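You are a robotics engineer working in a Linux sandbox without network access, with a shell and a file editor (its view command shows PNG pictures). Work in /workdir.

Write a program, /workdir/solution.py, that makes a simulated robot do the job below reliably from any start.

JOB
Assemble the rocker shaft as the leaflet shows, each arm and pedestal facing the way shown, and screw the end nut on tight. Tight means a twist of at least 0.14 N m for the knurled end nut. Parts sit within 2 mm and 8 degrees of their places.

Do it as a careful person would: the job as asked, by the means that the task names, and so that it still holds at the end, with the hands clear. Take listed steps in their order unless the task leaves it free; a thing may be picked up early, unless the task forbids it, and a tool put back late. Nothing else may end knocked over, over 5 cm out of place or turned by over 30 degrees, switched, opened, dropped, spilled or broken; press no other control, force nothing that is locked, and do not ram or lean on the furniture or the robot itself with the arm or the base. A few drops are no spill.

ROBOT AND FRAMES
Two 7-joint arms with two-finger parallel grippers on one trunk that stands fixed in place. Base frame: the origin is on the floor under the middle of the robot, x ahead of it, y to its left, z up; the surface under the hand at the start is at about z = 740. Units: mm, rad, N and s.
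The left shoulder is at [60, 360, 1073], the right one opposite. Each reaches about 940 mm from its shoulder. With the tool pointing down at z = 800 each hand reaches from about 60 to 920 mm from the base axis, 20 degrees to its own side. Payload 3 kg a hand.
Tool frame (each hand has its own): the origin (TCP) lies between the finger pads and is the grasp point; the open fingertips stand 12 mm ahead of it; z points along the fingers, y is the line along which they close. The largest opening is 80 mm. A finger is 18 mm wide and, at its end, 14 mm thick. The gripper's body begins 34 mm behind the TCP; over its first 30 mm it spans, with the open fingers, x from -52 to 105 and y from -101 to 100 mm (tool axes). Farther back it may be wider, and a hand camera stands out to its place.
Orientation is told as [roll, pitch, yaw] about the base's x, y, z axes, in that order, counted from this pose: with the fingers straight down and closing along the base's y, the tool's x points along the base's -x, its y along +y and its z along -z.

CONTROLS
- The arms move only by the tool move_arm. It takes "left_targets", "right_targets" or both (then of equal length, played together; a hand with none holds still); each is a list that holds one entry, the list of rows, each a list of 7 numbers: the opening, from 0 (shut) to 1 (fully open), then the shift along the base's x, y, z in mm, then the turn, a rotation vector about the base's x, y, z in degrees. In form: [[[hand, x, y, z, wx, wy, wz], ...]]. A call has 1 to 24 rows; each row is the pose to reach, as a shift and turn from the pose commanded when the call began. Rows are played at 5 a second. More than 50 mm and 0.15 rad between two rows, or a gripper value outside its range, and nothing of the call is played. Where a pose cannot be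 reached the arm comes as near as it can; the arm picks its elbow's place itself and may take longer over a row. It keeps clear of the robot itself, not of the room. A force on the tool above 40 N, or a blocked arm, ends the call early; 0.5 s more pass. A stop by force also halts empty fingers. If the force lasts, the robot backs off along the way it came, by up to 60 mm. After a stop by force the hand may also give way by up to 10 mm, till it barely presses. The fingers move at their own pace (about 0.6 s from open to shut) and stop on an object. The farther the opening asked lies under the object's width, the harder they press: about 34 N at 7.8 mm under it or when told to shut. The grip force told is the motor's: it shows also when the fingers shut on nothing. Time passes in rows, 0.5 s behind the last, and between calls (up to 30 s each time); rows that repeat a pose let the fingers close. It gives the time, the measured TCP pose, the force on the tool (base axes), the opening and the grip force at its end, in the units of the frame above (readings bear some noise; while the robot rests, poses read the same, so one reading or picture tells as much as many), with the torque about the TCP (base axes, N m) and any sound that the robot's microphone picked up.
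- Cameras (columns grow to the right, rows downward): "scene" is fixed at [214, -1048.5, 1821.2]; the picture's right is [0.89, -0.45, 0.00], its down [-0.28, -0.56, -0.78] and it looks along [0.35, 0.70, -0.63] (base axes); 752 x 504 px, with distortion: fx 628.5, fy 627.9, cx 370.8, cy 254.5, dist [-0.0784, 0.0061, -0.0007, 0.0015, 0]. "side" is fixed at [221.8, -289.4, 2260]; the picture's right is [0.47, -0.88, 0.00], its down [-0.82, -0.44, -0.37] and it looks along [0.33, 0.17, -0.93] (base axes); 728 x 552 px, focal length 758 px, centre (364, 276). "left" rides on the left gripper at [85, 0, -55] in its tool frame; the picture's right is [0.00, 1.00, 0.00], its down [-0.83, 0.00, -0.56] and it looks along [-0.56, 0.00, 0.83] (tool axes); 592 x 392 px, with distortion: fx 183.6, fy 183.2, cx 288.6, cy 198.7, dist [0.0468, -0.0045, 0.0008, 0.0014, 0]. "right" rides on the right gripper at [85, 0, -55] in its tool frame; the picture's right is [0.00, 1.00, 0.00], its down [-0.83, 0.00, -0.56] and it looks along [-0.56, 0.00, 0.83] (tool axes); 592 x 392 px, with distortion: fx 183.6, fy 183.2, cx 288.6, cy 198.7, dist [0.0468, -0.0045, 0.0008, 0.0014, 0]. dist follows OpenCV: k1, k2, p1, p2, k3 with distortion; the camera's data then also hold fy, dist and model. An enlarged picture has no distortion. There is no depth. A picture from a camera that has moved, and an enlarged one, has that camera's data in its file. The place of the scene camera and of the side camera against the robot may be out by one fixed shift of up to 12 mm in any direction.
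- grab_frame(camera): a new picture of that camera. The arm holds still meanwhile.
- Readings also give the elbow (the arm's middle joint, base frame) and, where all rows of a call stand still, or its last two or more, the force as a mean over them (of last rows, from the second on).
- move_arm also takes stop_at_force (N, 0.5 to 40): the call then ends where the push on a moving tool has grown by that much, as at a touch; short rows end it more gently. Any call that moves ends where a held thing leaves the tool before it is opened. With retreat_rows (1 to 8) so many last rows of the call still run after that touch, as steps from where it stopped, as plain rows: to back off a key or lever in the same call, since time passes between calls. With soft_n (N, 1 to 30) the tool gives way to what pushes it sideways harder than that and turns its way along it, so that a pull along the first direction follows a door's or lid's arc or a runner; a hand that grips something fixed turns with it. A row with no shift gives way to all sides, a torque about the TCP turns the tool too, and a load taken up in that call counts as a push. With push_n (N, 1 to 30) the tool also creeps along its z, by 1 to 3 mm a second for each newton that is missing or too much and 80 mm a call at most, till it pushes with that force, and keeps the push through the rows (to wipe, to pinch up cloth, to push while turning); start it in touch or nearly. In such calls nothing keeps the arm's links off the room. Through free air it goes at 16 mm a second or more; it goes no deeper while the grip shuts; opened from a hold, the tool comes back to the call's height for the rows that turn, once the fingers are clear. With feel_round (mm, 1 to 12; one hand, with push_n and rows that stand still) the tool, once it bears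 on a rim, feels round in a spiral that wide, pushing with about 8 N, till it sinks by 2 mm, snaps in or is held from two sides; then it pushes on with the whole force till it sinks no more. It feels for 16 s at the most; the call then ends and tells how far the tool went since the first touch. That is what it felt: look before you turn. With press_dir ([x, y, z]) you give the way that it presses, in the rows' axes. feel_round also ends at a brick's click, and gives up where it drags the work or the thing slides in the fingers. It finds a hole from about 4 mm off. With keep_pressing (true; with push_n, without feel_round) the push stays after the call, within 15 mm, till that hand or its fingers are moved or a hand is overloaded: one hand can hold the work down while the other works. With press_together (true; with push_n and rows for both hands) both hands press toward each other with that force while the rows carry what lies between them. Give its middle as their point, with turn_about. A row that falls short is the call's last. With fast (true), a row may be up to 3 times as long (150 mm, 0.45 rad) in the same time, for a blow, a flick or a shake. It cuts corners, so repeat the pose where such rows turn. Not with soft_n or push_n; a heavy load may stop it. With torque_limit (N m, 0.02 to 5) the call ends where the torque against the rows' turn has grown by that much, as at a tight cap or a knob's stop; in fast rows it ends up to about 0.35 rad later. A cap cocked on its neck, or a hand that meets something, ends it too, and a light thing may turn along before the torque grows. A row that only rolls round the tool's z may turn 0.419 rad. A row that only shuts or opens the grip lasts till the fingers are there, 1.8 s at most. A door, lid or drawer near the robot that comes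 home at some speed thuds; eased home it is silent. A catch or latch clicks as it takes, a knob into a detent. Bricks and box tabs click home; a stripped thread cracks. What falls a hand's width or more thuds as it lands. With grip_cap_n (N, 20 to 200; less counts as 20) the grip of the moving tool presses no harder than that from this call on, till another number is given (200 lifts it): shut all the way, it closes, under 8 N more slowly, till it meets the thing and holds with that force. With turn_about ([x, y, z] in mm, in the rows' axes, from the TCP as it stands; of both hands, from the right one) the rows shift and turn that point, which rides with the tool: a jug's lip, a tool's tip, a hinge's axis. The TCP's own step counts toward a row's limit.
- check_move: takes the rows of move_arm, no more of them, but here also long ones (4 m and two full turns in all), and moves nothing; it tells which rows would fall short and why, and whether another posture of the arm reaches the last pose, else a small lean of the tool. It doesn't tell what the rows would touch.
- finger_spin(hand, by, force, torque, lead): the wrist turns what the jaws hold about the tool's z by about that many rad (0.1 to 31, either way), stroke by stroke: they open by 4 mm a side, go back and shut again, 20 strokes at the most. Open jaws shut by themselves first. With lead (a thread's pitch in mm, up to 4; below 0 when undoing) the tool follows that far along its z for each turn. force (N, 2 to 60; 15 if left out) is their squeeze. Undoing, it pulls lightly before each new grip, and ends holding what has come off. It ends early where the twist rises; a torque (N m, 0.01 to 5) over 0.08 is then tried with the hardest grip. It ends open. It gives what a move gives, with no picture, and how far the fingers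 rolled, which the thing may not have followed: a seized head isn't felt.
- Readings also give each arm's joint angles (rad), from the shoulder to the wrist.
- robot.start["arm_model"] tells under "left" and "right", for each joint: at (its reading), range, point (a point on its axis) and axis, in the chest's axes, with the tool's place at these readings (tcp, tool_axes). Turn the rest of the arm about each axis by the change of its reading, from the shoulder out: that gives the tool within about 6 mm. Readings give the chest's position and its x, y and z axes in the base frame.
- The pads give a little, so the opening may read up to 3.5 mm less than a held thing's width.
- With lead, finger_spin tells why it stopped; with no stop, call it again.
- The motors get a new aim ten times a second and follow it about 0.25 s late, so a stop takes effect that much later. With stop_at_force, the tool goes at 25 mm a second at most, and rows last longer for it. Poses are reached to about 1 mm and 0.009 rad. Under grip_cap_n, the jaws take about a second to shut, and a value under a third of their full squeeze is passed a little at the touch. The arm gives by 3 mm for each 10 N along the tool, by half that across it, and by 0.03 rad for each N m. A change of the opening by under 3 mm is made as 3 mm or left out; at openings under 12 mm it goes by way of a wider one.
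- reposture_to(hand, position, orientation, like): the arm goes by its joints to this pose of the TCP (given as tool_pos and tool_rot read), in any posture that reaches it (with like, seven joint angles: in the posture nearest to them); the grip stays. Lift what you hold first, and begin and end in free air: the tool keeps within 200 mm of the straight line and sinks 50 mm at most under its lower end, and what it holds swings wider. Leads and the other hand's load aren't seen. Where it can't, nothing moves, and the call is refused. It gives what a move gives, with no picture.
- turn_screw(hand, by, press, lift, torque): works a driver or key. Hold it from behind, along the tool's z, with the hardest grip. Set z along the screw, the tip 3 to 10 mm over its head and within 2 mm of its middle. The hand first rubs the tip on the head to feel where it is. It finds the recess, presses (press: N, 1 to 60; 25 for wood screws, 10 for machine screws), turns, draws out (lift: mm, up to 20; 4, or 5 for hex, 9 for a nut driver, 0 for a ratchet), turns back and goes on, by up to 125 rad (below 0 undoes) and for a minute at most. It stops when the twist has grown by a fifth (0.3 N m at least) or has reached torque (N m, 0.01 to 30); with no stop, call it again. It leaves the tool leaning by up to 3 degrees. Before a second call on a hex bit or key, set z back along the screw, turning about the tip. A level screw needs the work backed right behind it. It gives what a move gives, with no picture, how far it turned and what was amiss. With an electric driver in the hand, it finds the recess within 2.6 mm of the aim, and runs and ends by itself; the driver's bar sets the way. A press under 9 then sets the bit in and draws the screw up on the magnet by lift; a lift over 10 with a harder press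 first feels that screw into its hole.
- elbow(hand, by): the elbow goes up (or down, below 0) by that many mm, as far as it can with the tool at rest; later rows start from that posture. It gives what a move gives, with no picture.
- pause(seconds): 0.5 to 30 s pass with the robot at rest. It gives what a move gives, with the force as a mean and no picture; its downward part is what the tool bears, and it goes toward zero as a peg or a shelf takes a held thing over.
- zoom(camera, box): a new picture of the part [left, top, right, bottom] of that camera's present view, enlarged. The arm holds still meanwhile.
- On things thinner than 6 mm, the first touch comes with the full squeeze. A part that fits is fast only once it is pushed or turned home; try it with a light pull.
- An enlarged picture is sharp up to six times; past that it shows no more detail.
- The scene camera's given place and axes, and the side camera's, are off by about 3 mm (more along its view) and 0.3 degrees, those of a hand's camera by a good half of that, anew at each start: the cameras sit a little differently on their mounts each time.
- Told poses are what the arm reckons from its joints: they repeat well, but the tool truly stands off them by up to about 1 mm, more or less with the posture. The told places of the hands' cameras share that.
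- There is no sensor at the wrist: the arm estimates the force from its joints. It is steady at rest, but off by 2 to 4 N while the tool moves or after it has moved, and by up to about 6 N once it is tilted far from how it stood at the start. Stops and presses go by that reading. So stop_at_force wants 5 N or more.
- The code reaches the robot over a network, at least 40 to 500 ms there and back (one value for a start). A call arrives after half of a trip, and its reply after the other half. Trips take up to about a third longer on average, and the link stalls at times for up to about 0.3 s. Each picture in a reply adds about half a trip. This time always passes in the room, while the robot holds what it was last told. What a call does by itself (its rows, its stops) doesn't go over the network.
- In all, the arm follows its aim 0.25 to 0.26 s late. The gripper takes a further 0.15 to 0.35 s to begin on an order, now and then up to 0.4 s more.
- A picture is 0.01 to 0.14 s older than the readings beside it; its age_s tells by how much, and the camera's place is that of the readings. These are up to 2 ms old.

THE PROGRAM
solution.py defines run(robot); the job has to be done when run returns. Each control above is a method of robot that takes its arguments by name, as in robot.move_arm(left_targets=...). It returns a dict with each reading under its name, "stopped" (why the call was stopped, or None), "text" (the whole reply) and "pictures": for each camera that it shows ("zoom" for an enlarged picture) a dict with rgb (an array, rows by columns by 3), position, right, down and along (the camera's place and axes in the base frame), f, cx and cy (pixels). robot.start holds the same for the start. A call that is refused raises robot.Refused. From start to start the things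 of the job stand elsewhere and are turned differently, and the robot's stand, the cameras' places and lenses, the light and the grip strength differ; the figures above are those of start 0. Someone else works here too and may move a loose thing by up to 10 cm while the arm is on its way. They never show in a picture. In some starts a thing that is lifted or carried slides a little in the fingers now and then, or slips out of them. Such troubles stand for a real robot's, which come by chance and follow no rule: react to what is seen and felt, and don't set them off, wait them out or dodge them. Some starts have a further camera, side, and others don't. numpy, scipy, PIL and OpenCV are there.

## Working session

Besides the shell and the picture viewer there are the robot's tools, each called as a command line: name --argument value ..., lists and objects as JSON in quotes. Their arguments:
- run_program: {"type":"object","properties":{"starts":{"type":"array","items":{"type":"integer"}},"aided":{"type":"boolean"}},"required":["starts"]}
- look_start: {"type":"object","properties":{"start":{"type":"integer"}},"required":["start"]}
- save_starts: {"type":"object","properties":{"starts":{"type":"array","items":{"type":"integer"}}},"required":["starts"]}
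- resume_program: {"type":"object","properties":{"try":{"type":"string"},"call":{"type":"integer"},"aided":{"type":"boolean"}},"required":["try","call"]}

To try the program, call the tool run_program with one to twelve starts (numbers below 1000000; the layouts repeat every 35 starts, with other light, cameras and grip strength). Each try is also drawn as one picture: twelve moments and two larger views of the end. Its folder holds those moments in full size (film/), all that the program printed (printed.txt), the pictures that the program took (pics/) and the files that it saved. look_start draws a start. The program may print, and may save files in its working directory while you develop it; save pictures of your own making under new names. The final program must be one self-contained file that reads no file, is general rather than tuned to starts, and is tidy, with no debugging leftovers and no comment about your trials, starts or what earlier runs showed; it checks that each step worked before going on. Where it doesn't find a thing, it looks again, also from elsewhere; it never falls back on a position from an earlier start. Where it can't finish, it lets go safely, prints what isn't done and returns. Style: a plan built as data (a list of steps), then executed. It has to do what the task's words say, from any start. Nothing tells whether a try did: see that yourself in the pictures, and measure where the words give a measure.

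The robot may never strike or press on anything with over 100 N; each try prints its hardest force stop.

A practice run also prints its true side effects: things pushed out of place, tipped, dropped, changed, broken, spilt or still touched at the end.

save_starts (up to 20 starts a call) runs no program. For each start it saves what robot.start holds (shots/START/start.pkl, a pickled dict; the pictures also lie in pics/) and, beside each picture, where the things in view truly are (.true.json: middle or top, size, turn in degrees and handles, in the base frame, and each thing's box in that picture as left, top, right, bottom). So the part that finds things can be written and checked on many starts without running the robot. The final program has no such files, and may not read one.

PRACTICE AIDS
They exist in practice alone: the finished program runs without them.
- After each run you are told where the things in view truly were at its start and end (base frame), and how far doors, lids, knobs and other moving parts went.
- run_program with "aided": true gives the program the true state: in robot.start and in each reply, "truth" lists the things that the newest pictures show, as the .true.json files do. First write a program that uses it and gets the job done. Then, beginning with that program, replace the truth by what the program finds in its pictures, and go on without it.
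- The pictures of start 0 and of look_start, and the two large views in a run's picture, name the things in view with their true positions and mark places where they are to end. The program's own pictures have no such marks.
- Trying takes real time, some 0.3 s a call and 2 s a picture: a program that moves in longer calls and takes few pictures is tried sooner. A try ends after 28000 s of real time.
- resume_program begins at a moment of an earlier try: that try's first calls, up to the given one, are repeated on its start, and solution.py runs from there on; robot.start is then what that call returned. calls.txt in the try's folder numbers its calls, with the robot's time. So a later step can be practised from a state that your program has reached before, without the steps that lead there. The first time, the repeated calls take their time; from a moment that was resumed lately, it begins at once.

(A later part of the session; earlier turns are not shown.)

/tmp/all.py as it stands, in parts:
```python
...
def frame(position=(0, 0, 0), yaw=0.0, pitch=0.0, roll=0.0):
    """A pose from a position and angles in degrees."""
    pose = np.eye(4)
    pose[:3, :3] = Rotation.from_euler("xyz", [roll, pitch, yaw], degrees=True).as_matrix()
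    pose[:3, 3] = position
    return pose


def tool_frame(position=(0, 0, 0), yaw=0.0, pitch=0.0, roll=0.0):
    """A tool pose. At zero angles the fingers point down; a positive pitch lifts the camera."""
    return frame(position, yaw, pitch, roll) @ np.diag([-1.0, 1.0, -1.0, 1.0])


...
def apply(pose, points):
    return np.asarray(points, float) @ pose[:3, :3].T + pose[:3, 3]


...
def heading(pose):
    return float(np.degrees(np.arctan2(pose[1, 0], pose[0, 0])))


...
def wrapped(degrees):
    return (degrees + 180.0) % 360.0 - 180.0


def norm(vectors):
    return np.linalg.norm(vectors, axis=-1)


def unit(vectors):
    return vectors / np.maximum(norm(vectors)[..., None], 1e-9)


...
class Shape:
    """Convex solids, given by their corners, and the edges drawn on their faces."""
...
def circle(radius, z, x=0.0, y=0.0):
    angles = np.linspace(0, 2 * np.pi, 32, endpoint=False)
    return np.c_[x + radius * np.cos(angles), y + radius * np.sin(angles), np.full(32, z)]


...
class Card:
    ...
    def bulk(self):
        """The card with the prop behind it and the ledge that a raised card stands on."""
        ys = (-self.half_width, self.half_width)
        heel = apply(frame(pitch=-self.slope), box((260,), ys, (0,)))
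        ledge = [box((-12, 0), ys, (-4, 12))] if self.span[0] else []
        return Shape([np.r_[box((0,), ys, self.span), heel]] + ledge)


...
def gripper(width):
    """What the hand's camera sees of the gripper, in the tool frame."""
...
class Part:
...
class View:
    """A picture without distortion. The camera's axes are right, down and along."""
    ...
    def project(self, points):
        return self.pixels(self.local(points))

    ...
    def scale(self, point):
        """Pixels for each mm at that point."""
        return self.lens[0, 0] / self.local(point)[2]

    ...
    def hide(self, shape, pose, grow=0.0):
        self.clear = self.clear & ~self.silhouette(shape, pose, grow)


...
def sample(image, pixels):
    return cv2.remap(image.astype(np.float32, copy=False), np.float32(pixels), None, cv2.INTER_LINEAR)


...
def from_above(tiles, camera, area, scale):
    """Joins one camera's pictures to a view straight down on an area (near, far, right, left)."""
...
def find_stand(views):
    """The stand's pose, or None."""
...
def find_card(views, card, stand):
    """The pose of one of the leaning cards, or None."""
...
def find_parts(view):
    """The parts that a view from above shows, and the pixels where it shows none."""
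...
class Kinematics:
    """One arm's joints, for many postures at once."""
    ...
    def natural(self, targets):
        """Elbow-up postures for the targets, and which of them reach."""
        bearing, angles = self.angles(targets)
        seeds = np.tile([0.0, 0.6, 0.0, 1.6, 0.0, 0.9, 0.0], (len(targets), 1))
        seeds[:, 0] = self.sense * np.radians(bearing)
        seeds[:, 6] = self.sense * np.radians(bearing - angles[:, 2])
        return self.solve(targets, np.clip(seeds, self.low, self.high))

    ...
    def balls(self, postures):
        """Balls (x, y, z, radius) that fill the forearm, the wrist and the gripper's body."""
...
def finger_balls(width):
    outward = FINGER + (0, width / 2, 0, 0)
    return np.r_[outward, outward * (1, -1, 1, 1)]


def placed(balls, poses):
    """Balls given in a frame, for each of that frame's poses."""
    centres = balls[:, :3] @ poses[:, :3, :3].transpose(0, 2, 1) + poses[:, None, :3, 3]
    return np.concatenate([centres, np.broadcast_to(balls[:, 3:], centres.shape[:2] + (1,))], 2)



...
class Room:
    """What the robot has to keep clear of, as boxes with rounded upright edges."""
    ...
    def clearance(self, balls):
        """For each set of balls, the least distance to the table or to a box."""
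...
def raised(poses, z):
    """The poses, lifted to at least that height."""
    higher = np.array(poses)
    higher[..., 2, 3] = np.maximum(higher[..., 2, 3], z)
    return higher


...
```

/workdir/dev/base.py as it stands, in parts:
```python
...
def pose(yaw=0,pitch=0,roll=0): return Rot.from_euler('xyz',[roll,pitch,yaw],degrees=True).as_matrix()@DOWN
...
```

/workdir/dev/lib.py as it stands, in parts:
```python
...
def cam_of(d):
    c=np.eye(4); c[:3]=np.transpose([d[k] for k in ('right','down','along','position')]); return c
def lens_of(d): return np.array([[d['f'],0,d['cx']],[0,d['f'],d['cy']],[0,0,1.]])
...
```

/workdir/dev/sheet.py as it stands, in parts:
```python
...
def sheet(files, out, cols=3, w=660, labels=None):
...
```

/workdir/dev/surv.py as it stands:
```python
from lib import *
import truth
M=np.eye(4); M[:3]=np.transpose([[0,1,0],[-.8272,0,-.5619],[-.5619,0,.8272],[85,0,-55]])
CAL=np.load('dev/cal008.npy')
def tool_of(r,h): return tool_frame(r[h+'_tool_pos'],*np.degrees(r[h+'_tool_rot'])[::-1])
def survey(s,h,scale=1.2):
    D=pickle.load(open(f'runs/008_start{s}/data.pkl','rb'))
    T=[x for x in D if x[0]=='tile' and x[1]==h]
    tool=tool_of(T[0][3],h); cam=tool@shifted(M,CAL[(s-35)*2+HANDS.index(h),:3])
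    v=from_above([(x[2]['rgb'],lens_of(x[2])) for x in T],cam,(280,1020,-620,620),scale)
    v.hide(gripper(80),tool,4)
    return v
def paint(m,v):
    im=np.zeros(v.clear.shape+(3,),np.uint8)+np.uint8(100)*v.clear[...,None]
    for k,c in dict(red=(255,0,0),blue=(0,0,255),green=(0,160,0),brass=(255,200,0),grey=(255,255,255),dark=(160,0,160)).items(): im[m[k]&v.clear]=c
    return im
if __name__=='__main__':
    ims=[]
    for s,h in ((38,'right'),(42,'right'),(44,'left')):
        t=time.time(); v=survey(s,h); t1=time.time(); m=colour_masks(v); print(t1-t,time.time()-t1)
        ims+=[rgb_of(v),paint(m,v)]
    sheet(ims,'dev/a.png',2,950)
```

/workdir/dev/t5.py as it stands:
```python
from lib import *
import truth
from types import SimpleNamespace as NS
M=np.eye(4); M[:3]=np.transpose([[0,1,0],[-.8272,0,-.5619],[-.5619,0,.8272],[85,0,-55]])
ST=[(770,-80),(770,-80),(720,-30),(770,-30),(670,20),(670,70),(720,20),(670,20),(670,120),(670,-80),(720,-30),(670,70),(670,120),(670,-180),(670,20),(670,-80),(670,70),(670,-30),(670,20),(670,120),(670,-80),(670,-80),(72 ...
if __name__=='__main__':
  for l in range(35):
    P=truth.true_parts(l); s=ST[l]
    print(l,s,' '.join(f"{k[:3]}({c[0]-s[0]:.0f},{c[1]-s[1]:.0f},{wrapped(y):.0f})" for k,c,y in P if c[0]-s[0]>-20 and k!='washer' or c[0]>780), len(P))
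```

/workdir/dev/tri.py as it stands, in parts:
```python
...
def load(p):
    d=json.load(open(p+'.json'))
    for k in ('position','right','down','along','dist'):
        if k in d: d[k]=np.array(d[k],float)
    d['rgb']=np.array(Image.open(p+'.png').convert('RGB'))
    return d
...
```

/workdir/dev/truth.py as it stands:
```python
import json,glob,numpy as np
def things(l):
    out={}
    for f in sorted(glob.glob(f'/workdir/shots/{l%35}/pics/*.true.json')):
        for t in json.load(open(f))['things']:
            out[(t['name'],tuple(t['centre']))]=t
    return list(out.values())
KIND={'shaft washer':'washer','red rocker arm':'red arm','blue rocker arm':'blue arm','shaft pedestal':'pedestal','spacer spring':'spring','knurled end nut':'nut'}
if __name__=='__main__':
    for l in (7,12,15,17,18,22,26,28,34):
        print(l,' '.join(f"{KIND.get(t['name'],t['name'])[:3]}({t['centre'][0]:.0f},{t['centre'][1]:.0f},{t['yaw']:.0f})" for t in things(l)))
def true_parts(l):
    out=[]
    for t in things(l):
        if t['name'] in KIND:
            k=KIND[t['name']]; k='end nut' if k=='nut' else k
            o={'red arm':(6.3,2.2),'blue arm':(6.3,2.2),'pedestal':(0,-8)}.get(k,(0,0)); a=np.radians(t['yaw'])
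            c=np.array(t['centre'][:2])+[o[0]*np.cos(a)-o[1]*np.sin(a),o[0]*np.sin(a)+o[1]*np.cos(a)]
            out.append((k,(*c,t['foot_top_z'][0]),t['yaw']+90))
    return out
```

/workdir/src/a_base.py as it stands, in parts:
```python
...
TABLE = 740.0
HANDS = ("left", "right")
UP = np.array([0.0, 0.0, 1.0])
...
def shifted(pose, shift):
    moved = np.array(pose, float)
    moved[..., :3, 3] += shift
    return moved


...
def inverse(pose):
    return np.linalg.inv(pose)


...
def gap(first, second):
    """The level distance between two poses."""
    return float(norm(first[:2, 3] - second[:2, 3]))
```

```bash
cd /workdir; cat > dev/t3.py <<'EOF'
from surv import *
ims=[];E={}
for s in range(35,47):
    t=time.time(); V=[survey(s,h) for h in HANDS]
    st=find_stand(V)
    for v in V: v.hide(STAND,st,3)
    cards=[find_card(V,c,st) for c in CARDS]
    line=f'{s} {st[:2,3].round()} '+' '.join('None' if c is None else f'{(c[:2,3]-st[:2,3]).round()}{heading(c):.0f}' for c in cards)
    T=truth.true_parts(s); seen=set()
    for v in V:
        for c,p in zip(CARDS,cards):
            if p is not None: v.hide(c.bulk(),p,5)
        P,_=find_parts(v)
        for p in P:
            i=np.argmin([np.hypot(*(np.array(x[1][:2])-p.pose[:2,3])) for x in T]); k,c,yaw=T[i]
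            e=p.pose[:3,3]-c; dy=wrapped(heading(p.pose)-yaw)*p.kind.facing
            if k!=p.kind.name or norm(e)>7 or abs(dy)>5: line+=f'\n   BAD {p.kind.name} ({k}) {p.pose[:3,3].round()} {norm(e):.0f} {dy:.0f}'
            else: seen.add(i); E.setdefault(k,[]).append([*e[:2],dy])
    print(line,'missing',[(T[i][0],np.round(T[i][1][:2]).tolist()) for i in range(len(T)) if i not in seen],round(time.time()-t,1))
for k,e in E.items(): e=np.array(e); print(k,len(e),e.std(0).round(2)[:3])
EOF
python3 dev/t3.py
```

```text
35 [773. -80.] [152. 242.]3 [ 142. -324.]0
   BAD spring (end nut) [ 911. -178.  740.] 4 0 missing [('end nut', [914.0, -177.0])] 7.4
36 [771. -81.] [158. 302.]0 [ 143. -219.]0 missing [] 7.6
37 [720. -29.] [158. 260.]0 [ 177. -264.]0
   BAD spring (spring) [ 729. -363.  740.] 7 0 missing [] 7.4
38 [772. -28.] [150. 250.]3 [ 146. -177.]0
   BAD washer (washer) [ 813. -177.  740.] 22 -0 missing [] 7.6
39 [672.  18.] [150. 333.]-3 [ 177. -265.]0 missing [] 7.3
40 [672.  70.] [126. 322.]-6 [ 178. -267.]0 missing [('pedestal', [749.0, 95.0])] 7.1
41 [725.  22.] [152. 299.]-2 [ 174. -268.]0 missing [] 7.4
42 [670.  20.] [119. 309.]3 [ 178. -265.]0 missing [] 7.3
43 [671. 119.] [122. 287.]-3 [ 181. -266.]0 missing [] 7.5
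44 [669. -82.] [ 95. 360.]3 [ 178. -262.]0 missing [('end nut', [823.0, -337.0])] 7.3
45 [719. -29.] [131. 259.]2 [ 177. -253.]0 missing [] 7.0
46 [671.  69.] [140. 256.]0 [ 178. -261.]0 missing [] 6.8
red arm 48 [1.34 1.23 0.92]
blue arm 45 [1.28 1.29 0.6 ]
washer 94 [1.59 1.47 0.  ]
spring 20 [1.46 1.19 0.  ]
pedestal 44 [1.74 1.27 0.82]
end nut 19 [1.5  1.48 0.  ]
```

```bash
cd /workdir; cat > dev/cards.py <<'EOF'
from t5 import *
out={};ims=[]
for l in range(35):
    st=pickle.load(open(f'shots/{l}/start.pkl','rb')); V=[]
    for n in ('scene','side'):
        if n in st['pictures']:
            d=st['pictures'][n]; K=lens_of(d); rgb=d['rgb']
            if 'dist' in d: rgb=cv2.undistort(rgb,K,np.array(d['dist']))
            V.append(View(rgb,cam_of(d),K))
    res=[]
    for c in CARDS:
        face=Shape([box((0,1),(-c.half_width,c.half_width),c.span)])
        best=(-9,None)
        P=np.array([(0,y,z) for y in np.linspace(-c.half_width+4,c.half_width-4,30) for z in (c.span[0]+4,c.span[1]-4)]+[(0,y,z) for y in (-c.half_width+4,c.half_width-4) for z in np.linspace(c.span[0]+4,c.span[1]-4,20)])
        mid=np.array([0,0,sum(c.span)/2]); Q=P+np.where(np.abs(P-mid)>[1,c.half_width-5,(c.span[1]-c.span[0])/2-5],np.sign(P-mid)*9,0)
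        for yaw in (range(-12,13,3) if c is CARDS[0] else (0,)):
            R=frame((0,0,740),yaw,c.slope)
            G=np.array([(ST[l][0]+c.place[0]+dx,ST[l][1]+c.place[1]+dy,0) for dx in range(-70,50,4) for dy in range(-100,110,4)])
            s=0
            for v in V:
                a=sample(v.tone.min(2),v.project(apply(R,P)[None]+G[:,None])); b=sample(v.tone.min(2),v.project(apply(R,Q)[None]+G[:,None]))
                s=s+np.clip(a-b,-.3,.4).mean(1)
            if s.max()>best[0]: best=(s.max(),(*G[s.argmax()][:2],yaw))
        res.append(best[1])
    out[l]=res; print(l,[(int(x-ST[l][0]),int(y-ST[l][1]),w) for x,y,w in res],end='; ')
pickle.dump(out,open('dev/cards.pkl','wb'))
EOF
python3 dev/cards.py
```

```text
0 [(166, 226, 3), (193, -260, 0)]; 1 [(158, 302, 0), (185, -264, 0)]; 2 [(178, 230, 0), (185, -264, 0)]; 3 [(142, 254, 3), (173, -260, 0)]; 4 [(146, 322, -3), (181, -272, 0)]; 5 [(130, 318, -6), (185, -272, 0)]; 6 [(162, 302, -3), (189, -272, 0)]; 7 [(134, 306, 3), (189, -264, 0)]; 8 [(142, 286, -3), (185, -268, 0)]; 9 [(110, 350, 0), (181, -256, 0)]; 10 [(118, 266, 0), (173, -264, 0)]; 11 [(138, 258, 0), (181, -256, 0)]; 12 [(154, 310, 0), (185, -268, 0)]; 13 [(134, 290, 0), (177, -264, 0)]; 14 [(158, 274, -3), (181, -260, 0)]; 15 [(154, 318, 3), (189, -256, 0)]; 16 [(142, 374, -6), (181, -260, 0)]; 17 [(130, 254, -6), (185, -272, 0)]; 18 [(94, 246, 9), (189, -280, 0)]; 19 [(130, 314, -6), (185, -272, 0)]; 20 [(158, 350, -3), (189, -264, 0)]; 21 [(138, 338, 0), (185, -260, 0)]; 22 [(158, 282, 3), (185, -268, 0)]; 23 [(126, 306, 6), (185, -256, 0)]; 24 [(114, 258, 0), (189, -268, 0)]; 25 [(146, 294, 0), (181, -264, 0)]; 26 [(122, 326, -3), (181, -268, 0)]; 27 [(162, 270, 0), (181, -268, 0)]; 28 [(138, 282, -6), (177, -264, 0)]; 29 [(118, 370, 0),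 (185, -260, 0)]; 30 [(158, 310, 0), (189, -264, 0)]; 31 [(138, 346, -6), (185, -260, 0)]; 32 [(138, 350, 0), (181, -260, 0)]; 33 [(118, 282, -3), (181, -268, 0)]; 34 [(150, 278, 0), (181, -264, 0)]; 
```

```bash
cd /workdir; cat > dev/world.py <<'EOF'
from t5 import *
CP=pickle.load(open('/workdir/dev/cards.pkl','rb'))
def world(l):
    st=pickle.load(open(f'/workdir/shots/{l}/start.pkl','rb'))
    H=[NS(name=h,arm=Kinematics(st['arm_model'][h],frame(st['chest position'])),mount=M,effort=lambda p:0) for h in HANDS]
    stand=frame((*ST[l],740)); P=[Part(KINDS[k],frame(c,y)) for k,c,y in truth.true_parts(l)]
    x,y,w=CP[l][0]
    cards=[(CARDS[0].bulk(),frame((x-8,y,740),w,29.4)),(CARDS[1].bulk(),frame((ST[l][0]+178,ST[l][1]-265,740),0,20.8))]
    return H,stand,cards,P
EOF
cat > dev/t6.py <<'EOF'
from world import *
def study(l):
    H,stand,cards,P=world(l)
    for p in P:
        rel=p.pose[:2,3]-ST[l]
        if rel[0]<40 or abs(rel[1])>175 or p.kind.perch: continue
        room=Room([(STAND,stand)]+cards+[(q.kind.shape,q.pose) for q in P if q is not p]+[(PEG,q.pose) for q in P if q.kind.perch])
        G=np.array([(y,pi,r) for y in range(0,360,6) for pi in range(-30,67,6) for r in (-12,0,12)],float)
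        tip=12*np.cos(np.radians(G[:,1]))+9*np.abs(np.sin(np.radians(G[:,1])))
        z=np.maximum(740+p.kind.hold,744+tip+33*np.abs(np.sin(np.radians(G[:,2]))))
        poses=np.tile(np.eye(4),(len(G),1,1)); poses[:,:3,:3]=Rotation.from_euler('ZYX',G+(heading(p.pose),0,0),degrees=True).as_matrix()*(-1,1,-1)
        poses[:,:2,3]=p.pose[:2,3]; poses[:,2,3]=z
        ok=np.ones(len(G),bool)
        if p.kind.shape is ARM: ok=np.abs(np.abs(wrapped(G[:,0]))-90)<=18
        if p.kind.shape is PEDESTAL: ok=np.abs(wrapped(4*G[:,0]))<=48
        s=f'L{l} {p.kind.name[:3]} {rel.round()} {wrapped(heading(p.pose)):.0f}:'
        C=[]
        for h in H:
            q,re=h.arm.natural(poses); c=np.full(len(G),-99.)
            if re.any():
                B=h.arm.balls(q[re]); B[:,:12,3]-=8; B[:,12:,3]-=3
                c[re]=room.clearance(np.concatenate([B,placed(finger_balls(40),poses[re])],1))
            C.append(c)
        C=np.array(C)
        for name,m in (('proper',ok&(G[:,2]==0)),('anyyaw',G[:,2]==0),('roll',ok)):
            c=np.where(m,C,-99)-0.01*np.abs(G[:,1]); i,j=np.unravel_index(c.argmax(),c.shape)
            s+=f' {name} {C[i,j]:.0f}[{HANDS[i][0]} y{wrapped(G[j,0]+heading(p.pose)):.0f} p{G[j,1]:.0f} r{G[j,2]:.0f}]'
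            if C[i,j]>=12: break
        print(s,flush=True)
for l in map(int,sys.argv[1:]): study(l)
EOF
(python3 dev/t6.py $(seq 0 16) > /tmp/o1 & python3 dev/t6.py $(seq 17 34) > /tmp/o2; wait); cat /tmp/o1 /tmp/o2
```

```text
L0 blu [ 51. 166.] 160: proper 20[l y-128 p12 r0]
L0 end [144. -97.] -130: proper 6[r y-178 p30 r0] anyyaw 6[r y-178 p30 r0] roll 13[r y158 p30 r-12]
L2 ped [ 143. -100.] 157: proper 9[r y-11 p-24 r0] anyyaw 13[r y-5 p-24 r0]
L3 spr [ 82. -50.] -85: proper -0[r y-121 p66 r0] anyyaw -0[r y-121 p66 r0] roll 7[r y-115 p42 r-12]
L4 ped [ 89. 160.] 166: proper 20[l y-8 p0 r0]
L4 blu [166. -58.] 123: proper -2[r y-165 p30 r0] anyyaw -2[r y-171 p30 r0] roll -0[r y39 p-30 r-12]
L5 ped [154.  37.] -19: proper -5[l y83 p12 r0] anyyaw -1[l y89 p6 r0] roll -4[l y59 p12 r-12]
L5 ped [79. 25.] 65: proper -2[l y65 p36 r0] anyyaw 4[l y179 p-18 r0] roll 0[l y167 p-12 r12]
L6 end [104. -44.] -105: proper 2[r y-111 p60 r0] anyyaw 2[r y-111 p60 r0] roll 9[r y-81 p30 r12]
L8 blu [180. -34.] -80: proper -26[l y-152 p66 r0] anyyaw -11[l y100 p36 r0] roll -10[l y-158 p66 r-12]
L9 spr [118.  -9.] -91: proper 14[r y-55 p18 r0]
L9 ped [185.   6.] -5: proper -11[r y-107 p36 r0] anyyaw -11[r y-107 p36 r0] roll 5[r y-83 p36 r12]
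L10 ped [151. -55.] 92: proper -3[r y14 p-30 r0] anyyaw -2[r y-160 p30 r0] roll 4[r y176 p30 r-12]
L10 end [ 128. -170.] -172: proper 17[r y-172 p36 r0]
L11 spr [165. -69.] -47: proper -2[r y-5 p-24 r0] anyyaw -2[r y-5 p-24 r0] roll 3[r y-35 p-24 r12]
L12 ped [113.  -5.] -157: proper 13[l y-163 p-12 r0]
L13 blu [189.  34.] 50: proper -26[r y158 p12 r0] anyyaw 1[r y-100 p48 r0] roll -8[r y-58 p6 r12]
L13 spr [ 79. -50.] -12: proper 6[r y-180 p-24 r0] anyyaw 6[r y-180 p-24 r0] roll 11[r y24 p24 r12]
L14 red [122. -75.] -87: proper 11[r y15 p-18 r0] anyyaw 11[r y15 p-18 r0] roll 20[r y9 p0 r12]
L16 ped [168.  49.] 46: proper -2[l y124 p30 r0] anyyaw 12[l y94 p18 r0]
L16 end [125. -35.] -61: proper -4[r y29 p-18 r0] anyyaw -4[r y29 p-18 r0] roll 19[r y-67 p24 r12]
L17 blu [ 110. -134.] -12: proper 11[r y-120 p42 r0] anyyaw 20[r y0 p-6 r0]
L18 end [ 138. -143.] -163: proper 16[r y179 p36 r0]
L19 blu [168. -40.] -109: proper -25[l y143 p12 r0] anyyaw -10[l y-139 p60 r0] roll -5[l y-31 p-12 r-12]
L20 ped [132.  51.] -117: proper -3[l y-27 p-24 r0] anyyaw 1[l y93 p36 r0] roll 15[l y75 p30 r-12]
L20 ped [ 54. 123.] 107: proper 20[l y-61 p0 r0]
L21 spr [ 61. 128.] -175: proper 20[l y-133 p0 r0]
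L21 ped [160. -42.] 84: proper 0[r y-96 p6 r0] anyyaw 0[r y-96 p6 r0] roll 10[r y0 p0 r12]
L23 ped [124.  21.] 50: proper -21[l y134 p18 r0] anyyaw -16[l y92 p48 r0] roll 4[l y62 p24 r-12]
L24 ped [166. -40.] 109: proper -99[l y109 p0 r-12] anyyaw -41[l y157 p42 r0] roll -33[l y-161 p66 r12]
L24 blu [ 50. 163.] 12: proper 9[l y120 p42 r0] anyyaw 20[l y18 p0 r0]
L25 ped [172.  -6.] -107: proper -99[l y-107 p0 r-12] anyyaw -99[l y-107 p0 r-12] roll -45[r y169 p54 r-12]
L26 end [115.  55.] -157: proper -2[l y89 p18 r0] anyyaw -2[l y89 p18 r0] roll 13[l y71 p18 r-12]
L27 red [115. -53.] -106: proper -14[r y152 p18 r0] anyyaw -1[r y-118 p66 r0] roll 2[r y2 p-24 r12]
L27 blu [ 58. 174.] 94: proper -0[l y-176 p0 r0] anyyaw 20[l y100 p0 r0]
L29 red [143.  14.] -89: proper -9[l y-17 p0 r0] anyyaw 13[l y67 p18 r0]
L30 red [ 99. 128.] 4: proper -3[l y112 p36 r0] anyyaw 20[l y-2 p-6 r0]
L30 ped [108.  42.] -92: proper -12[l y100 p36 r0] anyyaw -11[l y112 p60 r0] roll 5[l y76 p36 r-12]
L30 end [115. -79.] -80: proper 8[r y-122 p54 r0] anyyaw 8[r y-122 p54 r0] roll 19[r y22 p-6 r12]
L31 ped [157.  -3.] 161: proper -26[r y-109 p60 r0] anyyaw 2[l y89 p30 r0] roll 7[l y65 p30 r-12]
L31 ped [ 67. 144.] 157: proper 20[l y151 p42 r0]
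L32 ped [107.  83.] 115: proper 9[l y-167 p-12 r0] anyyaw 19[l y-173 p-18 r0]
L32 red [191. -41.] 89: proper -39[l y-175 p60 r0] anyyaw -5[l y107 p60 r0] roll -20[l y-19 p-18 r-12]
L33 blu [124.  -7.] -96: proper -20[r y-168 p18 r0] anyyaw -3[l y60 p12 r0] roll -3[l y-168 p-6 r12]
```

```bash
cd /workdir; cat > dev/t7.py <<'EOF'
from world import *
def posture(arm,poses,psi):
    t=poses[:,:3,2]; F=poses[:,:3,3]-207*t; S=arm.shoulder
    l=unit(F-S); l=unit(l-(l*t).sum(1)[:,None]*t)
    for i in range(12):
        W=F-88*l; D=norm(S-W); u=unit(S-W); Dc=np.minimum(D,718.5)
        be=np.arccos((392.8**2+Dc**2-326.6**2)/(2*392.8*Dc))+np.radians(12.1)
        e1=unit(UP-u[:,2:]*u); e2=np.cross(u,e1)*-arm.sense
        b=np.cos(be)[:,None]*u+np.sin(be)[:,None]*(np.cos(psi)*e1+np.sin(psi)*e2)
        n=unit(-b+(b*t).sum(1)[:,None]*t); err=norm(n-l); l=unit(l+0.6*(n-l))
    side=arm.sense*np.cross(t,l)
    x=poses[:,:3,0]; q7=np.degrees(np.arctan2((np.cross(-l,x)*t).sum(1),-(l*x).sum(1)))*arm.sense
    ok=(D<716)&(err<0.02)&(np.degrees(np.arccos(-(b*t).sum(1)))>12)&~((q7>114)&(q7<156))
    return W,b,side,F,ok,q7
def balls(arm,poses,W,b,side,F):
    c=W[:,None]+FOREARM[:,:1]*b[:,None]+FOREARM[:,1:2]*side[:,None]
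    c=np.concatenate([c,((W+F)/2)[:,None]],1)
    r=np.broadcast_to(np.r_[FOREARM[:,2],50][:,None],c.shape[:2]+(1,))
    return np.concatenate([np.concatenate([c,r],2),placed(BODY*(1,arm.sense,1,1),poses)],1)
def orient(G):
    poses=np.tile(np.eye(4),(len(G),1,1)); poses[:,:3,:3]=Rotation.from_euler('ZYX',G,degrees=True).as_matrix()*(-1,1,-1); return poses
HARD=[(0,'end'),(3,'spr'),(4,'blu'),(5,'ped'),(6,'end'),(8,'blu'),(9,'ped'),(10,'ped'),(11,'spr'),(13,'blu'),(13,'spr'),(16,'ped'),(16,'end'),(19,'blu'),(20,'ped'),(21,'ped'),(23,'ped'),(24,'ped'),(25,'ped'),(26,'end'),(27,'red'),(29,'red'),(30,'ped'),(31,'ped'),(32,'red'),(33,'blu')]
def cases(sel):
    for l,k in sel:
        H,stand,cards,P=world(l)
        for p in P:
            rel=p.pose[:2,3]-ST[l]
            if p.kind.name[:3]==k and rel[0]>70 and abs(rel[1])<110:
                yield l,H,p,rel,Room([(STAND,stand)]+cards+[(q.kind.shape,q.pose) for q in P if q is not p]+[(PEG,q.pose) for q in P if q.kind.perch])
def best(room,H,poses,G,extra,psis):
    out=(-99,'')
    for h in H:
        for psi in psis:
            W,b,side,F,ok,q7=posture(h.arm,poses,np.radians(psi))
            if ok.any():
                c=room.clearance(np.concatenate([balls(h.arm,poses[ok],W[ok],b[ok],side[ok],F[ok]),placed(extra,poses[ok])],1))
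                c=c-0.01*np.abs(G[ok,1:]).sum(1)-0.01*abs(psi); j=c.argmax()
                if c[j]>out[0]: out=(c[j],f'{h.name[0]} {G[ok][j].astype(int).tolist()} s{psi}')
    return out
if __name__=='__main__':
    if sys.argv[1]=='chk':
        H,*_=world(0)
        for h in H:
            ps=np.array([tool_frame((700,0,800),30,10,5)]); q,_=h.arm.natural(ps); W,b,side,F,ok,q7=posture(h.arm,ps,0)
            print(np.degrees(q[0,6]),q7,np.abs(balls(h.arm,ps,W,b,side,F)-h.arm.balls(q))[0,:,:3].max())
        sys.exit()
    G=np.array([(y,pi,r) for y in range(-180,180,10) for pi in range(-30,61,10) for r in range(-50,51,10)],float)
    for l,H,p,rel,room in cases(HARD[int(sys.argv[1])::2]):
        s=f'L{l} {p.kind.name[:3]} {rel.round()}:'
        poses=orient(G); C=np.array([(x,y,12) for x in (-9,9) for y in (-54,54)],float)
        off=C@poses[:,:3,:3].transpose(0,2,1); low=off[np.arange(len(G)),off[...,2].argmin(1)]
        poses[:,:3,3]=p.pose[:3,3]+(0,0,p.kind.height-3)-low
        for psis in ((0,),(-60,-30,30,60)):
            c,w=best(room,H,poses,G,finger_balls(80),psis); s+=f' {c:.0f}[{w}]'
            if c>15: break
        print(s,flush=True)
EOF
python3 dev/t7.py chk; (python3 dev/t7.py 0 > /tmp/o1 & python3 dev/t7.py 1 > /tmp/o2; wait); sort -V /tmp/o1 /tmp/o2
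```

```text
54.62088634585917 [54.5991514] 159.44629281290844
-3.6447346419994378 [-3.64678589] 158.39447706588493
L0 end [144. -97.]: 15[r [-170, 40, 10] s0]
L3 spr [ 82. -50.]: 19[r [130, -20, -40] s0]
L4 blu [166. -58.]: 20[r [-50, 10, 40] s0]
L5 ped [79. 25.]: 16[l [-170, -20, 30] s0]
L5 ped [154.  37.]: 16[l [60, 0, 10] s0]
L6 end [104. -44.]: 18[r [140, 0, -50] s0]
L8 blu [180. -34.]: 9[l [40, 0, 0] s0] 8[l [40, 0, 0] s30]
L9 ped [185.   6.]: 16[r [-60, 10, 0] s0]
L10 ped [151. -55.]: 20[r [0, -20, -10] s0]
L11 spr [165. -69.]: 18[r [-60, 0, 40] s0]
L13 blu [189.  34.]: 14[r [70, -10, 10] s0] 14[r [60, 0, 0] s60]
L13 spr [ 79. -50.]: 20[r [-60, 30, 10] s0]
L16 end [125. -35.]: 20[r [-180, 10, -30] s0]
L16 ped [168.  49.]: 20[l [60, 20, 0] s0]
L19 blu [168. -40.]: 8[l [40, 10, 0] s0] 10[l [-60, -10, -10] s60]
L20 ped [132.  51.]: 20[r [160, -10, 0] s0]
L21 ped [160. -42.]: 20[r [120, 0, 0] s0]
L23 ped [124.  21.]: 19[l [50, 30, -40] s0]
L24 ped [166. -40.]: -16[r [170, 60, 0] s0] -2[r [-180, 50, 0] s-30]
L25 ped [172.  -6.]: -2[r [-170, 40, 0] s0] 9[r [170, 30, -50] s60]
L26 end [115.  55.]: 17[r [170, -10, 0] s0]
L27 red [115. -53.]: 20[r [0, -10, -10] s0]
L29 red [143.  14.]: 20[l [-160, 0, -10] s0]
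L30 ped [108.  42.]: 12[l [-180, 10, 40] s0] 12[l [-180, 10, 40] s30]
L31 ped [157.  -3.]: 18[l [-150, 10, -10] s0]
L32 red [191. -41.]: 15[l [140, 40, 40] s0] 15[l [140, 40, 40] s-30]
L33 blu [124.  -7.]: 12[r [-180, 10, -40] s0] 14[r [-50, 20, 40] s30]
```

```bash
cd /workdir; cat > dev/t8.py <<'EOF'
from world import *
ims=[]
for l in (0,):
    st=pickle.load(open(f'shots/{l}/start.pkl','rb')); H,*_=world(l)
    for n in ('scene','side'):
        d=st['pictures'][n]; K=lens_of(d); rgb=d['rgb']
        if 'dist' in d: rgb=cv2.undistort(rgb,K,np.array(d['dist']))
        v=View(rgb,cam_of(d),K); k=2; im=cv2.resize((rgb*.8).astype(np.uint8),None,fx=k,fy=k,interpolation=cv2.INTER_CUBIC)
        for h in H:
            B=h.arm.balls(np.array([st[h.name+'_joint angles']]))[0]; B[:12,3]-=8
            for x in B[:12]:
                cv2.circle(im,tuple(np.int32(v.project(x[:3])*k)),int(x[3]*v.scale(x[:3])*k),(255,0,0),1)
        ims.append(im[:800,:900] if n=='scene' else im[100:1100,:1100])
sheet(ims,'dev/a.png',2,900)
EOF
python3 dev/t8.py
```

```text
(no output)
```

View /workdir/dev/a.png

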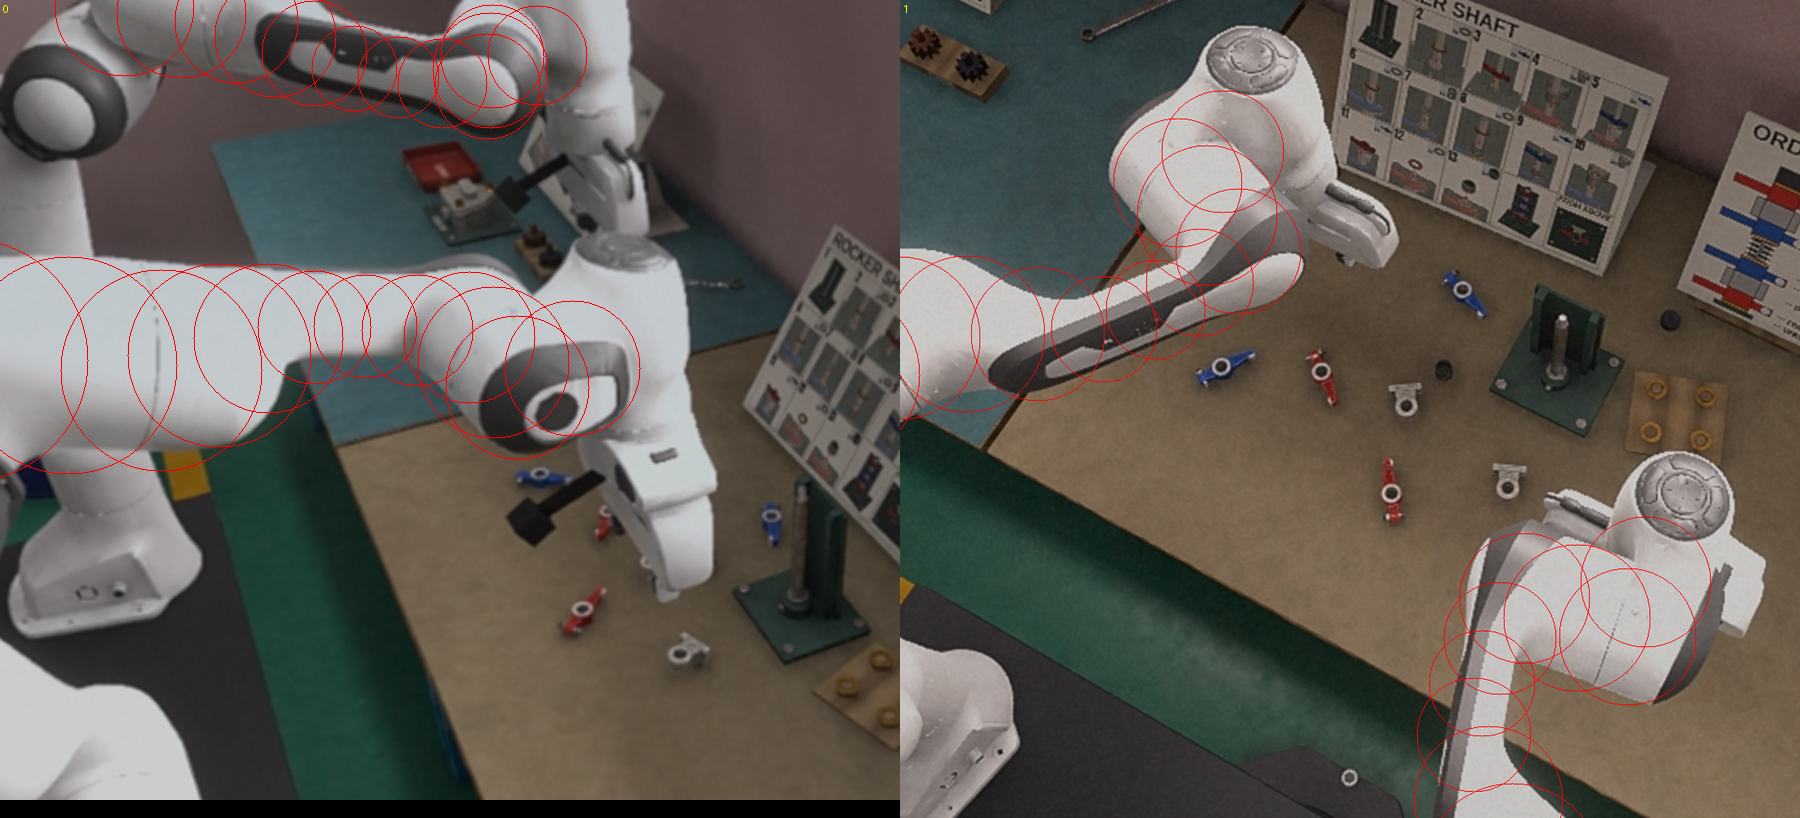

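```bash
cd /workdir; sed -i 's/side=arm.sense\*np.cross(t,l)/side=-arm.sense*np.cross(t,l)/' dev/t7.py; python3 dev/t7.py chk; (python3 dev/t7.py 0 > /tmp/o1 & python3 dev/t7.py 1 > /tmp/o2; wait); sort -V /tmp/o1 /tmp/o2
```

```text
54.62088634585917 [54.5991514] 0.08892498275985616
-3.6447346419994378 [-3.64678589] 0.05252547766377802
L0 end [144. -97.]: 15[r [-170, 40, 10] s0]
L3 spr [ 82. -50.]: 19[r [130, -20, -40] s0]
L4 blu [166. -58.]: 20[r [-40, 10, 40] s0]
L5 ped [79. 25.]: 16[l [-170, -20, 30] s0]
L5 ped [154.  37.]: 13[l [60, 0, 10] s0] 16[l [60, 0, 10] s-30]
L6 end [104. -44.]: 18[r [140, 0, -50] s0]
L8 blu [180. -34.]: 11[l [-50, -20, -20] s0] 10[l [-50, -20, -20] s-30]
L9 ped [185.   6.]: 16[r [-60, 10, 0] s0]
L10 ped [151. -55.]: 17[r [-170, 20, -30] s0]
L11 spr [165. -69.]: 18[r [-50, 10, 40] s0]
L13 blu [189.  34.]: 20[r [50, -20, 20] s0]
L13 spr [ 79. -50.]: 20[r [-60, 30, 10] s0]
L16 end [125. -35.]: 19[r [-170, 10, -40] s0]
L16 ped [168.  49.]: 20[l [60, 20, 0] s0]
L19 blu [168. -40.]: 13[l [-40, -20, -30] s0] 16[l [-40, -20, -30] s-30]
L20 ped [132.  51.]: 20[l [-170, 10, 40] s0]
L21 ped [160. -42.]: 20[r [-70, 10, -10] s0]
L23 ped [124.  21.]: 19[l [50, 30, -40] s0]
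L24 ped [166. -40.]: -16[r [170, 60, 0] s0] -2[r [-180, 50, 0] s-30]
L25 ped [172.  -6.]: -2[r [-170, 40, 0] s0] -3[r [-170, 40, 0] s30]
L26 end [115.  55.]: 14[l [10, 0, 0] s0] 14[l [60, 20, -40] s60]
L27 red [115. -53.]: 20[r [-170, 10, -40] s0]
L29 red [143.  14.]: 20[l [-150, -10, -10] s0]
L30 ped [108.  42.]: 12[l [-180, 10, 40] s0] 12[l [-180, 10, 40] s30]
L31 ped [157.  -3.]: 17[l [170, 10, 40] s0]
L32 red [191. -41.]: 15[l [140, 40, 40] s0] 15[l [140, 40, 40] s-30]
L33 blu [124.  -7.]: 11[r [-180, 10, -40] s0] 12[r [-180, 10, -40] s-30]
```

```bash
cd /workdir; cat > src/f_hand.py <<'EOF'

# --------------------------------------------------------------------------------------- hands

class Trouble(Exception):
    """Something went wrong that a fresh look may mend."""


class Hand:
    """One arm with its gripper and its camera."""

    def __init__(self, robot, name):
        self.robot, self.name = robot, name
        self.arm = Kinematics(robot.start["arm_model"][name], frame(robot.start["chest position"]))
        self.picture = robot.start["pictures"][name]
        self.mount = np.eye(4)
        self.mount[:3] = np.transpose([(0, 1, 0), (-0.8272, 0, -0.5619), (-0.5619, 0, 0.8272), (85, 0, -55)])
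        self.opening = OPEN
        self.read(robot.start)

    def read(self, reply):
        name = self.name
        self.pose = tool_frame(reply[f"{name}_tool_pos"], *np.degrees(reply[f"{name}_tool_rot"])[::-1])
        self.width = reply[f"{name}_gripper_width"]
        self.joints = np.array(reply[f"{name}_joint angles"])
        self.force = np.array(reply[f"{name}_force"])

    def call(self, control, **arguments):
        """Uses a control of the robot and tells why it stopped early, if it did."""
        try:
            reply = getattr(self.robot, control)(**arguments)
        except self.robot.Refused as refusal:
            raise Trouble(f"{control} was refused: {refusal}") from refusal
        self.read(reply)
        return reply["stopped"]

    def play(self, poses, **options):
        """Goes through the poses and tells why it stopped early, if it did."""
        for first in range(0, len(poses), 20):
            batch = np.array(poses[first:first + 20])
            turns = Rotation.from_matrix(batch[:, :3, :3] @ self.pose[:3, :3].T).as_rotvec(degrees=True)
            rows = np.c_[np.full(len(batch), self.opening / OPEN), (batch - self.pose)[:, :3, 3], turns]
            stopped = self.call("move_arm", **{f"{self.name}_targets": [rows.tolist()]}, **options)
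            if stopped:
                return stopped
        return None

    def follow(self, poses):
        """Goes through the poses, which lie in free air."""
        stopped = self.play([*poses, poses[-1]])
        if stopped or norm((poses[-1] - self.pose)[:3, 3]) > 6:
            raise Trouble(f"the {self.name} arm fell short: {stopped or 'out of reach'}")

    def go(self, pose, step=45):
        self.follow(self.arm.line(self.pose, pose, step))

    def feel(self, pose, force=10):
        """Goes slowly to a pose, or until it meets something; tells why it stopped early, if it did."""
        return self.play([*self.arm.line(self.pose, pose, 4), pose], stop_at_force=force)

    def jaws(self, opening):
        self.opening = min(opening, OPEN)
        return self.play([self.pose] * 4)

    def zoom(self, window):
        """An enlarged picture and its lens."""
        picture = self.robot.zoom(camera=self.name, box=[int(edge) for edge in window])["pictures"]["zoom"]
        return picture["rgb"], lens_of(picture)

    def window(self, points):
        """The part of the camera's picture that shows the points, as its two corners; or None."""
        local = apply(inverse(self.pose @ self.mount), points)
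        local = local[local[:, 2] > 0.4 * norm(local)]
        if not len(local):
            return None
        pixels = cv2.projectPoints(local, np.zeros(3), np.zeros(3), lens_of(self.picture),
                                   np.array(self.picture["dist"]))[0][:, 0]
        size = self.picture["rgb"].shape[1::-1]
        low, high = np.clip([pixels.min(0) - 4, pixels.max(0) + 4], 0, size)
        return (low, high) if (high - low).min() > 16 else None

    def masked(self, view):
        view.hide(gripper(self.width), self.pose, 4)
        return view

    def close_up(self, points):
        """A view of the points."""
        window = self.window(points)
        if window is None:
            raise Trouble(f"the {self.name} camera does not face the work")
        rgb, lens = self.zoom(np.ravel(window))
        return self.masked(View(rgb, self.pose @ self.mount, lens))

    def overlook(self, area, scale):
        """A view straight down on an area (near, far, right, left), joined from enlarged pictures."""
        camera = self.pose @ self.mount
        points = box(np.linspace(*area[:2], 30), np.linspace(*area[2:], 30), (TABLE,))
        window = self.window(points)
        if window is None:
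            raise Trouble(f"the {self.name} camera does not face the table")
        enlarge = min(4.5, scale * norm(points.mean(0) - camera[:3, 3]) / self.picture["f"])
        counts = np.int32(np.ceil(enlarge * (window[1] - window[0]) / self.picture["rgb"].shape[1::-1]))
        size = (window[1] - window[0] - 6) / counts
        tiles = [self.zoom([*(window[0] + size * cell), *(window[0] + size * cell + size + 6)])
                 for cell in np.ndindex(*counts)]
        return self.masked(from_above(tiles, camera, area, scale))

    def calibrate(self):
        """Finds the camera's true place on the gripper from its view of the open jaws."""
        rgb, lens = self.zoom((165, 190, 415, 355))
        view = View(rgb, self.mount, lens)
        view.tone = np.minimum(view.tone, np.percentile(view.tone, 3) + 0.6)
        jaws, share = fit([view], PADS, np.eye(4), (2, 2, 2, 0, 0, 0))
        if share > 0.6:
            self.mount = shifted(self.mount, -jaws[:3, 3])


def lens_of(picture):
    return np.array([[picture["f"], 0, picture["cx"]], [0, picture["f"], picture["cy"]], [0, 0, 1]])
EOF
sed -i 's/^HANDS = ("left", "right")/OPEN = 80.0\nHANDS = ("left", "right")/; /^import heapq/d' src/a_base.py
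cat > dev/build.py <<'EOF'
import glob,os,sys
fs=sorted(glob.glob('/workdir/src/*.py'))
s='\n'.join(open(f).read().rstrip('\n')+'\n' for f in fs)
for e in sys.argv[1:]: s+='\n\n'+open(e).read()
open('/workdir/solution.py','w').write(s)
EOF
cat > dev/e7.py <<'EOF'
NAME={'shaft washer':'washer','red rocker arm':'red arm','blue rocker arm':'blue arm','shaft pedestal':'pedestal','spacer spring':'spring','knurled end nut':'end nut'}
def true_parts(robot):
    out={}
    for cam in ('scene','left','right'):
        T=robot.grab_frame(camera=cam)['truth']; T=T['things'] if isinstance(T,dict) else T
        for t in T:
            if t['name'] in NAME:
                k=NAME[t['name']]; o={'red arm':(6.3,2.2),'blue arm':(6.3,2.2),'pedestal':(0,-8)}.get(k,(0,0)); a=np.radians(t['yaw'])
                c=np.array(t['centre'][:2])+[o[0]*np.cos(a)-o[1]*np.sin(a),o[0]*np.sin(a)+o[1]*np.cos(a)]
                out[tuple(t['centre'])]=(Part(KINDS[k],frame((*c,t['foot_top_z'][0]),t['yaw']+90)),t['foot_top_z'][1]-t['foot_top_z'][0])
    return list(out.values())
def run(robot):
    H=[Hand(robot,n) for n in HANDS]; L,R=H
    for h,y in zip(H,(520,-520)): h.go(tool_frame((400,y,1100))); h.calibrate()
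    print('mount',[h.mount[:3,3].round(1) for h in H])
    def drag(kind,pitch,roll,depth,way,fn=None):
        P=[p for p,_ in true_parts(robot) if p.kind.name==kind]; p=min(P,key=lambda p:p.pose[0,3])
        h=L if p.pose[1,3]>0 else R
        T=tool_frame((0,0,0),0,pitch,roll); C=apply(T,box((-9,9),(-54,54),(12,))); low=C[C[:,2]<C[:,2].min()+0.5].mean(0)
        T=shifted(T,p.pose[:3,3]+(0,0,p.kind.height-depth)-low)
        h.go(raised(h.pose,1000)); h.go(raised(T,1000)); h.go(shifted(T,20*UP))
        p=min([q for q,_ in true_parts(robot) if q.kind.name==kind],key=lambda q:gap(q.pose,p.pose))
        T=shifted(tool_frame((0,0,0),0,pitch,roll),p.pose[:3,3]+(0,0,p.kind.height-depth)-low); h.go(shifted(T,20*UP))
        f0=h.force.copy(); s=h.feel(T,8); z=h.pose[2,3]-T[2,3]
        h.call('pause',seconds=0.6); f=h.force-f0
        h.close_up(apply(p.pose,box((-30,30),(-30,30),(0,30))))
        E=shifted(h.pose,(*way,0)); s2=h.play([*h.arm.line(h.pose,E,4),E]); f2=h.force-f0
        h.close_up(apply(shifted(p.pose,(*way,0)),box((-30,30),(-30,30),(0,30))))
        h.go(shifted(h.pose,20*UP),8); h.go(raised(h.pose,1000)); h.go(tool_frame((400,520 if h is L else -520,1100)))
        q,hh=min([x for x in true_parts(robot) if x[0].kind.name==kind],key=lambda q:gap(q[0].pose,shifted(p.pose,(*way,0))))
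        print(kind,pitch,roll,depth,'stop',bool(s),'z%.1f'%z,f.round(0),f2.round(0),s2,'want',way,'got',(q.pose-p.pose)[:3,3].round(0),'turn %.0f h %.0f'%(wrapped(heading(q.pose)-heading(p.pose)),hh))
    for k in ('pedestal','red arm','spring','end nut'):
        for pitch,roll,depth,way in ((0,0,2,(-25,0)),(15,35,8,(0,25)),(15,35,8,(0,-25)),(-10,10,5,(25,0))):
            try: drag(k,pitch,roll,depth,way)
            except Trouble as t: print(k,t)
    for h in H:
        q=h.joints.copy(); r=robot.elbow(hand=h.name,by=300); h.read(r); print(q.round(2),h.joints.round(2),r['stopped'])
    print([k for k in robot.zoom(camera='left',box=[0,0,100,60]) if not k.startswith(('left','right'))], 'left_tool_pos' in r, r['left_tool_pos'], r['left_tool_rot'])
EOF
python3 dev/build.py dev/e7.py; python3 - <<'EOF'
import sys; sys.path.insert(0,'/workdir/dev')
from t5 import *
for l in (7,15,22,28,34): print(l,ST[l],[(k[:3],np.round(c[:2]).astype(int).tolist()) for k,c,y in truth.true_parts(l) if k!='washer'])
EOF
```

```text
7 (670, 20) [('red', [653, 342]), ('ped', [585, -14]), ('blu', [611, 153]), ('spr', [439, -106]), ('blu', [431, 141]), ('ped', [549, 149]), ('red', [707, 221]), ('end', [696, 135])]
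15 (670, -80) [('red', [486, 219]), ('ped', [708, 151]), ('blu', [631, 276]), ('spr', [649, -262]), ('blu', [490, -61]), ('ped', [566, -141]), ('red', [610, 50]), ('end', [465, -171])]
22 (720, 70) [('red', [498, 318]), ('ped', [794, 254]), ('blu', [581, 354]), ('spr', [711, -262]), ('blu', [454, 126]), ('ped', [675, -62]), ('red', [698, 293]), ('end', [562, -91])]
28 (670, -80) [('red', [627, 75]), ('ped', [454, -44]), ('blu', [470, 185]), ('spr', [509, -137]), ('blu', [613, 294]), ('ped', [536, -74]), ('red', [734, 222]), ('end', [441, -245])]
34 (720, 20) [('red', [594, 95]), ('ped', [502, 307]), ('blu', [479, 156]), ('spr', [577, -96]), ('blu', [661, 197]), ('ped', [576, -7]), ('red', [769, 201]), ('end', [651, -192])]
```

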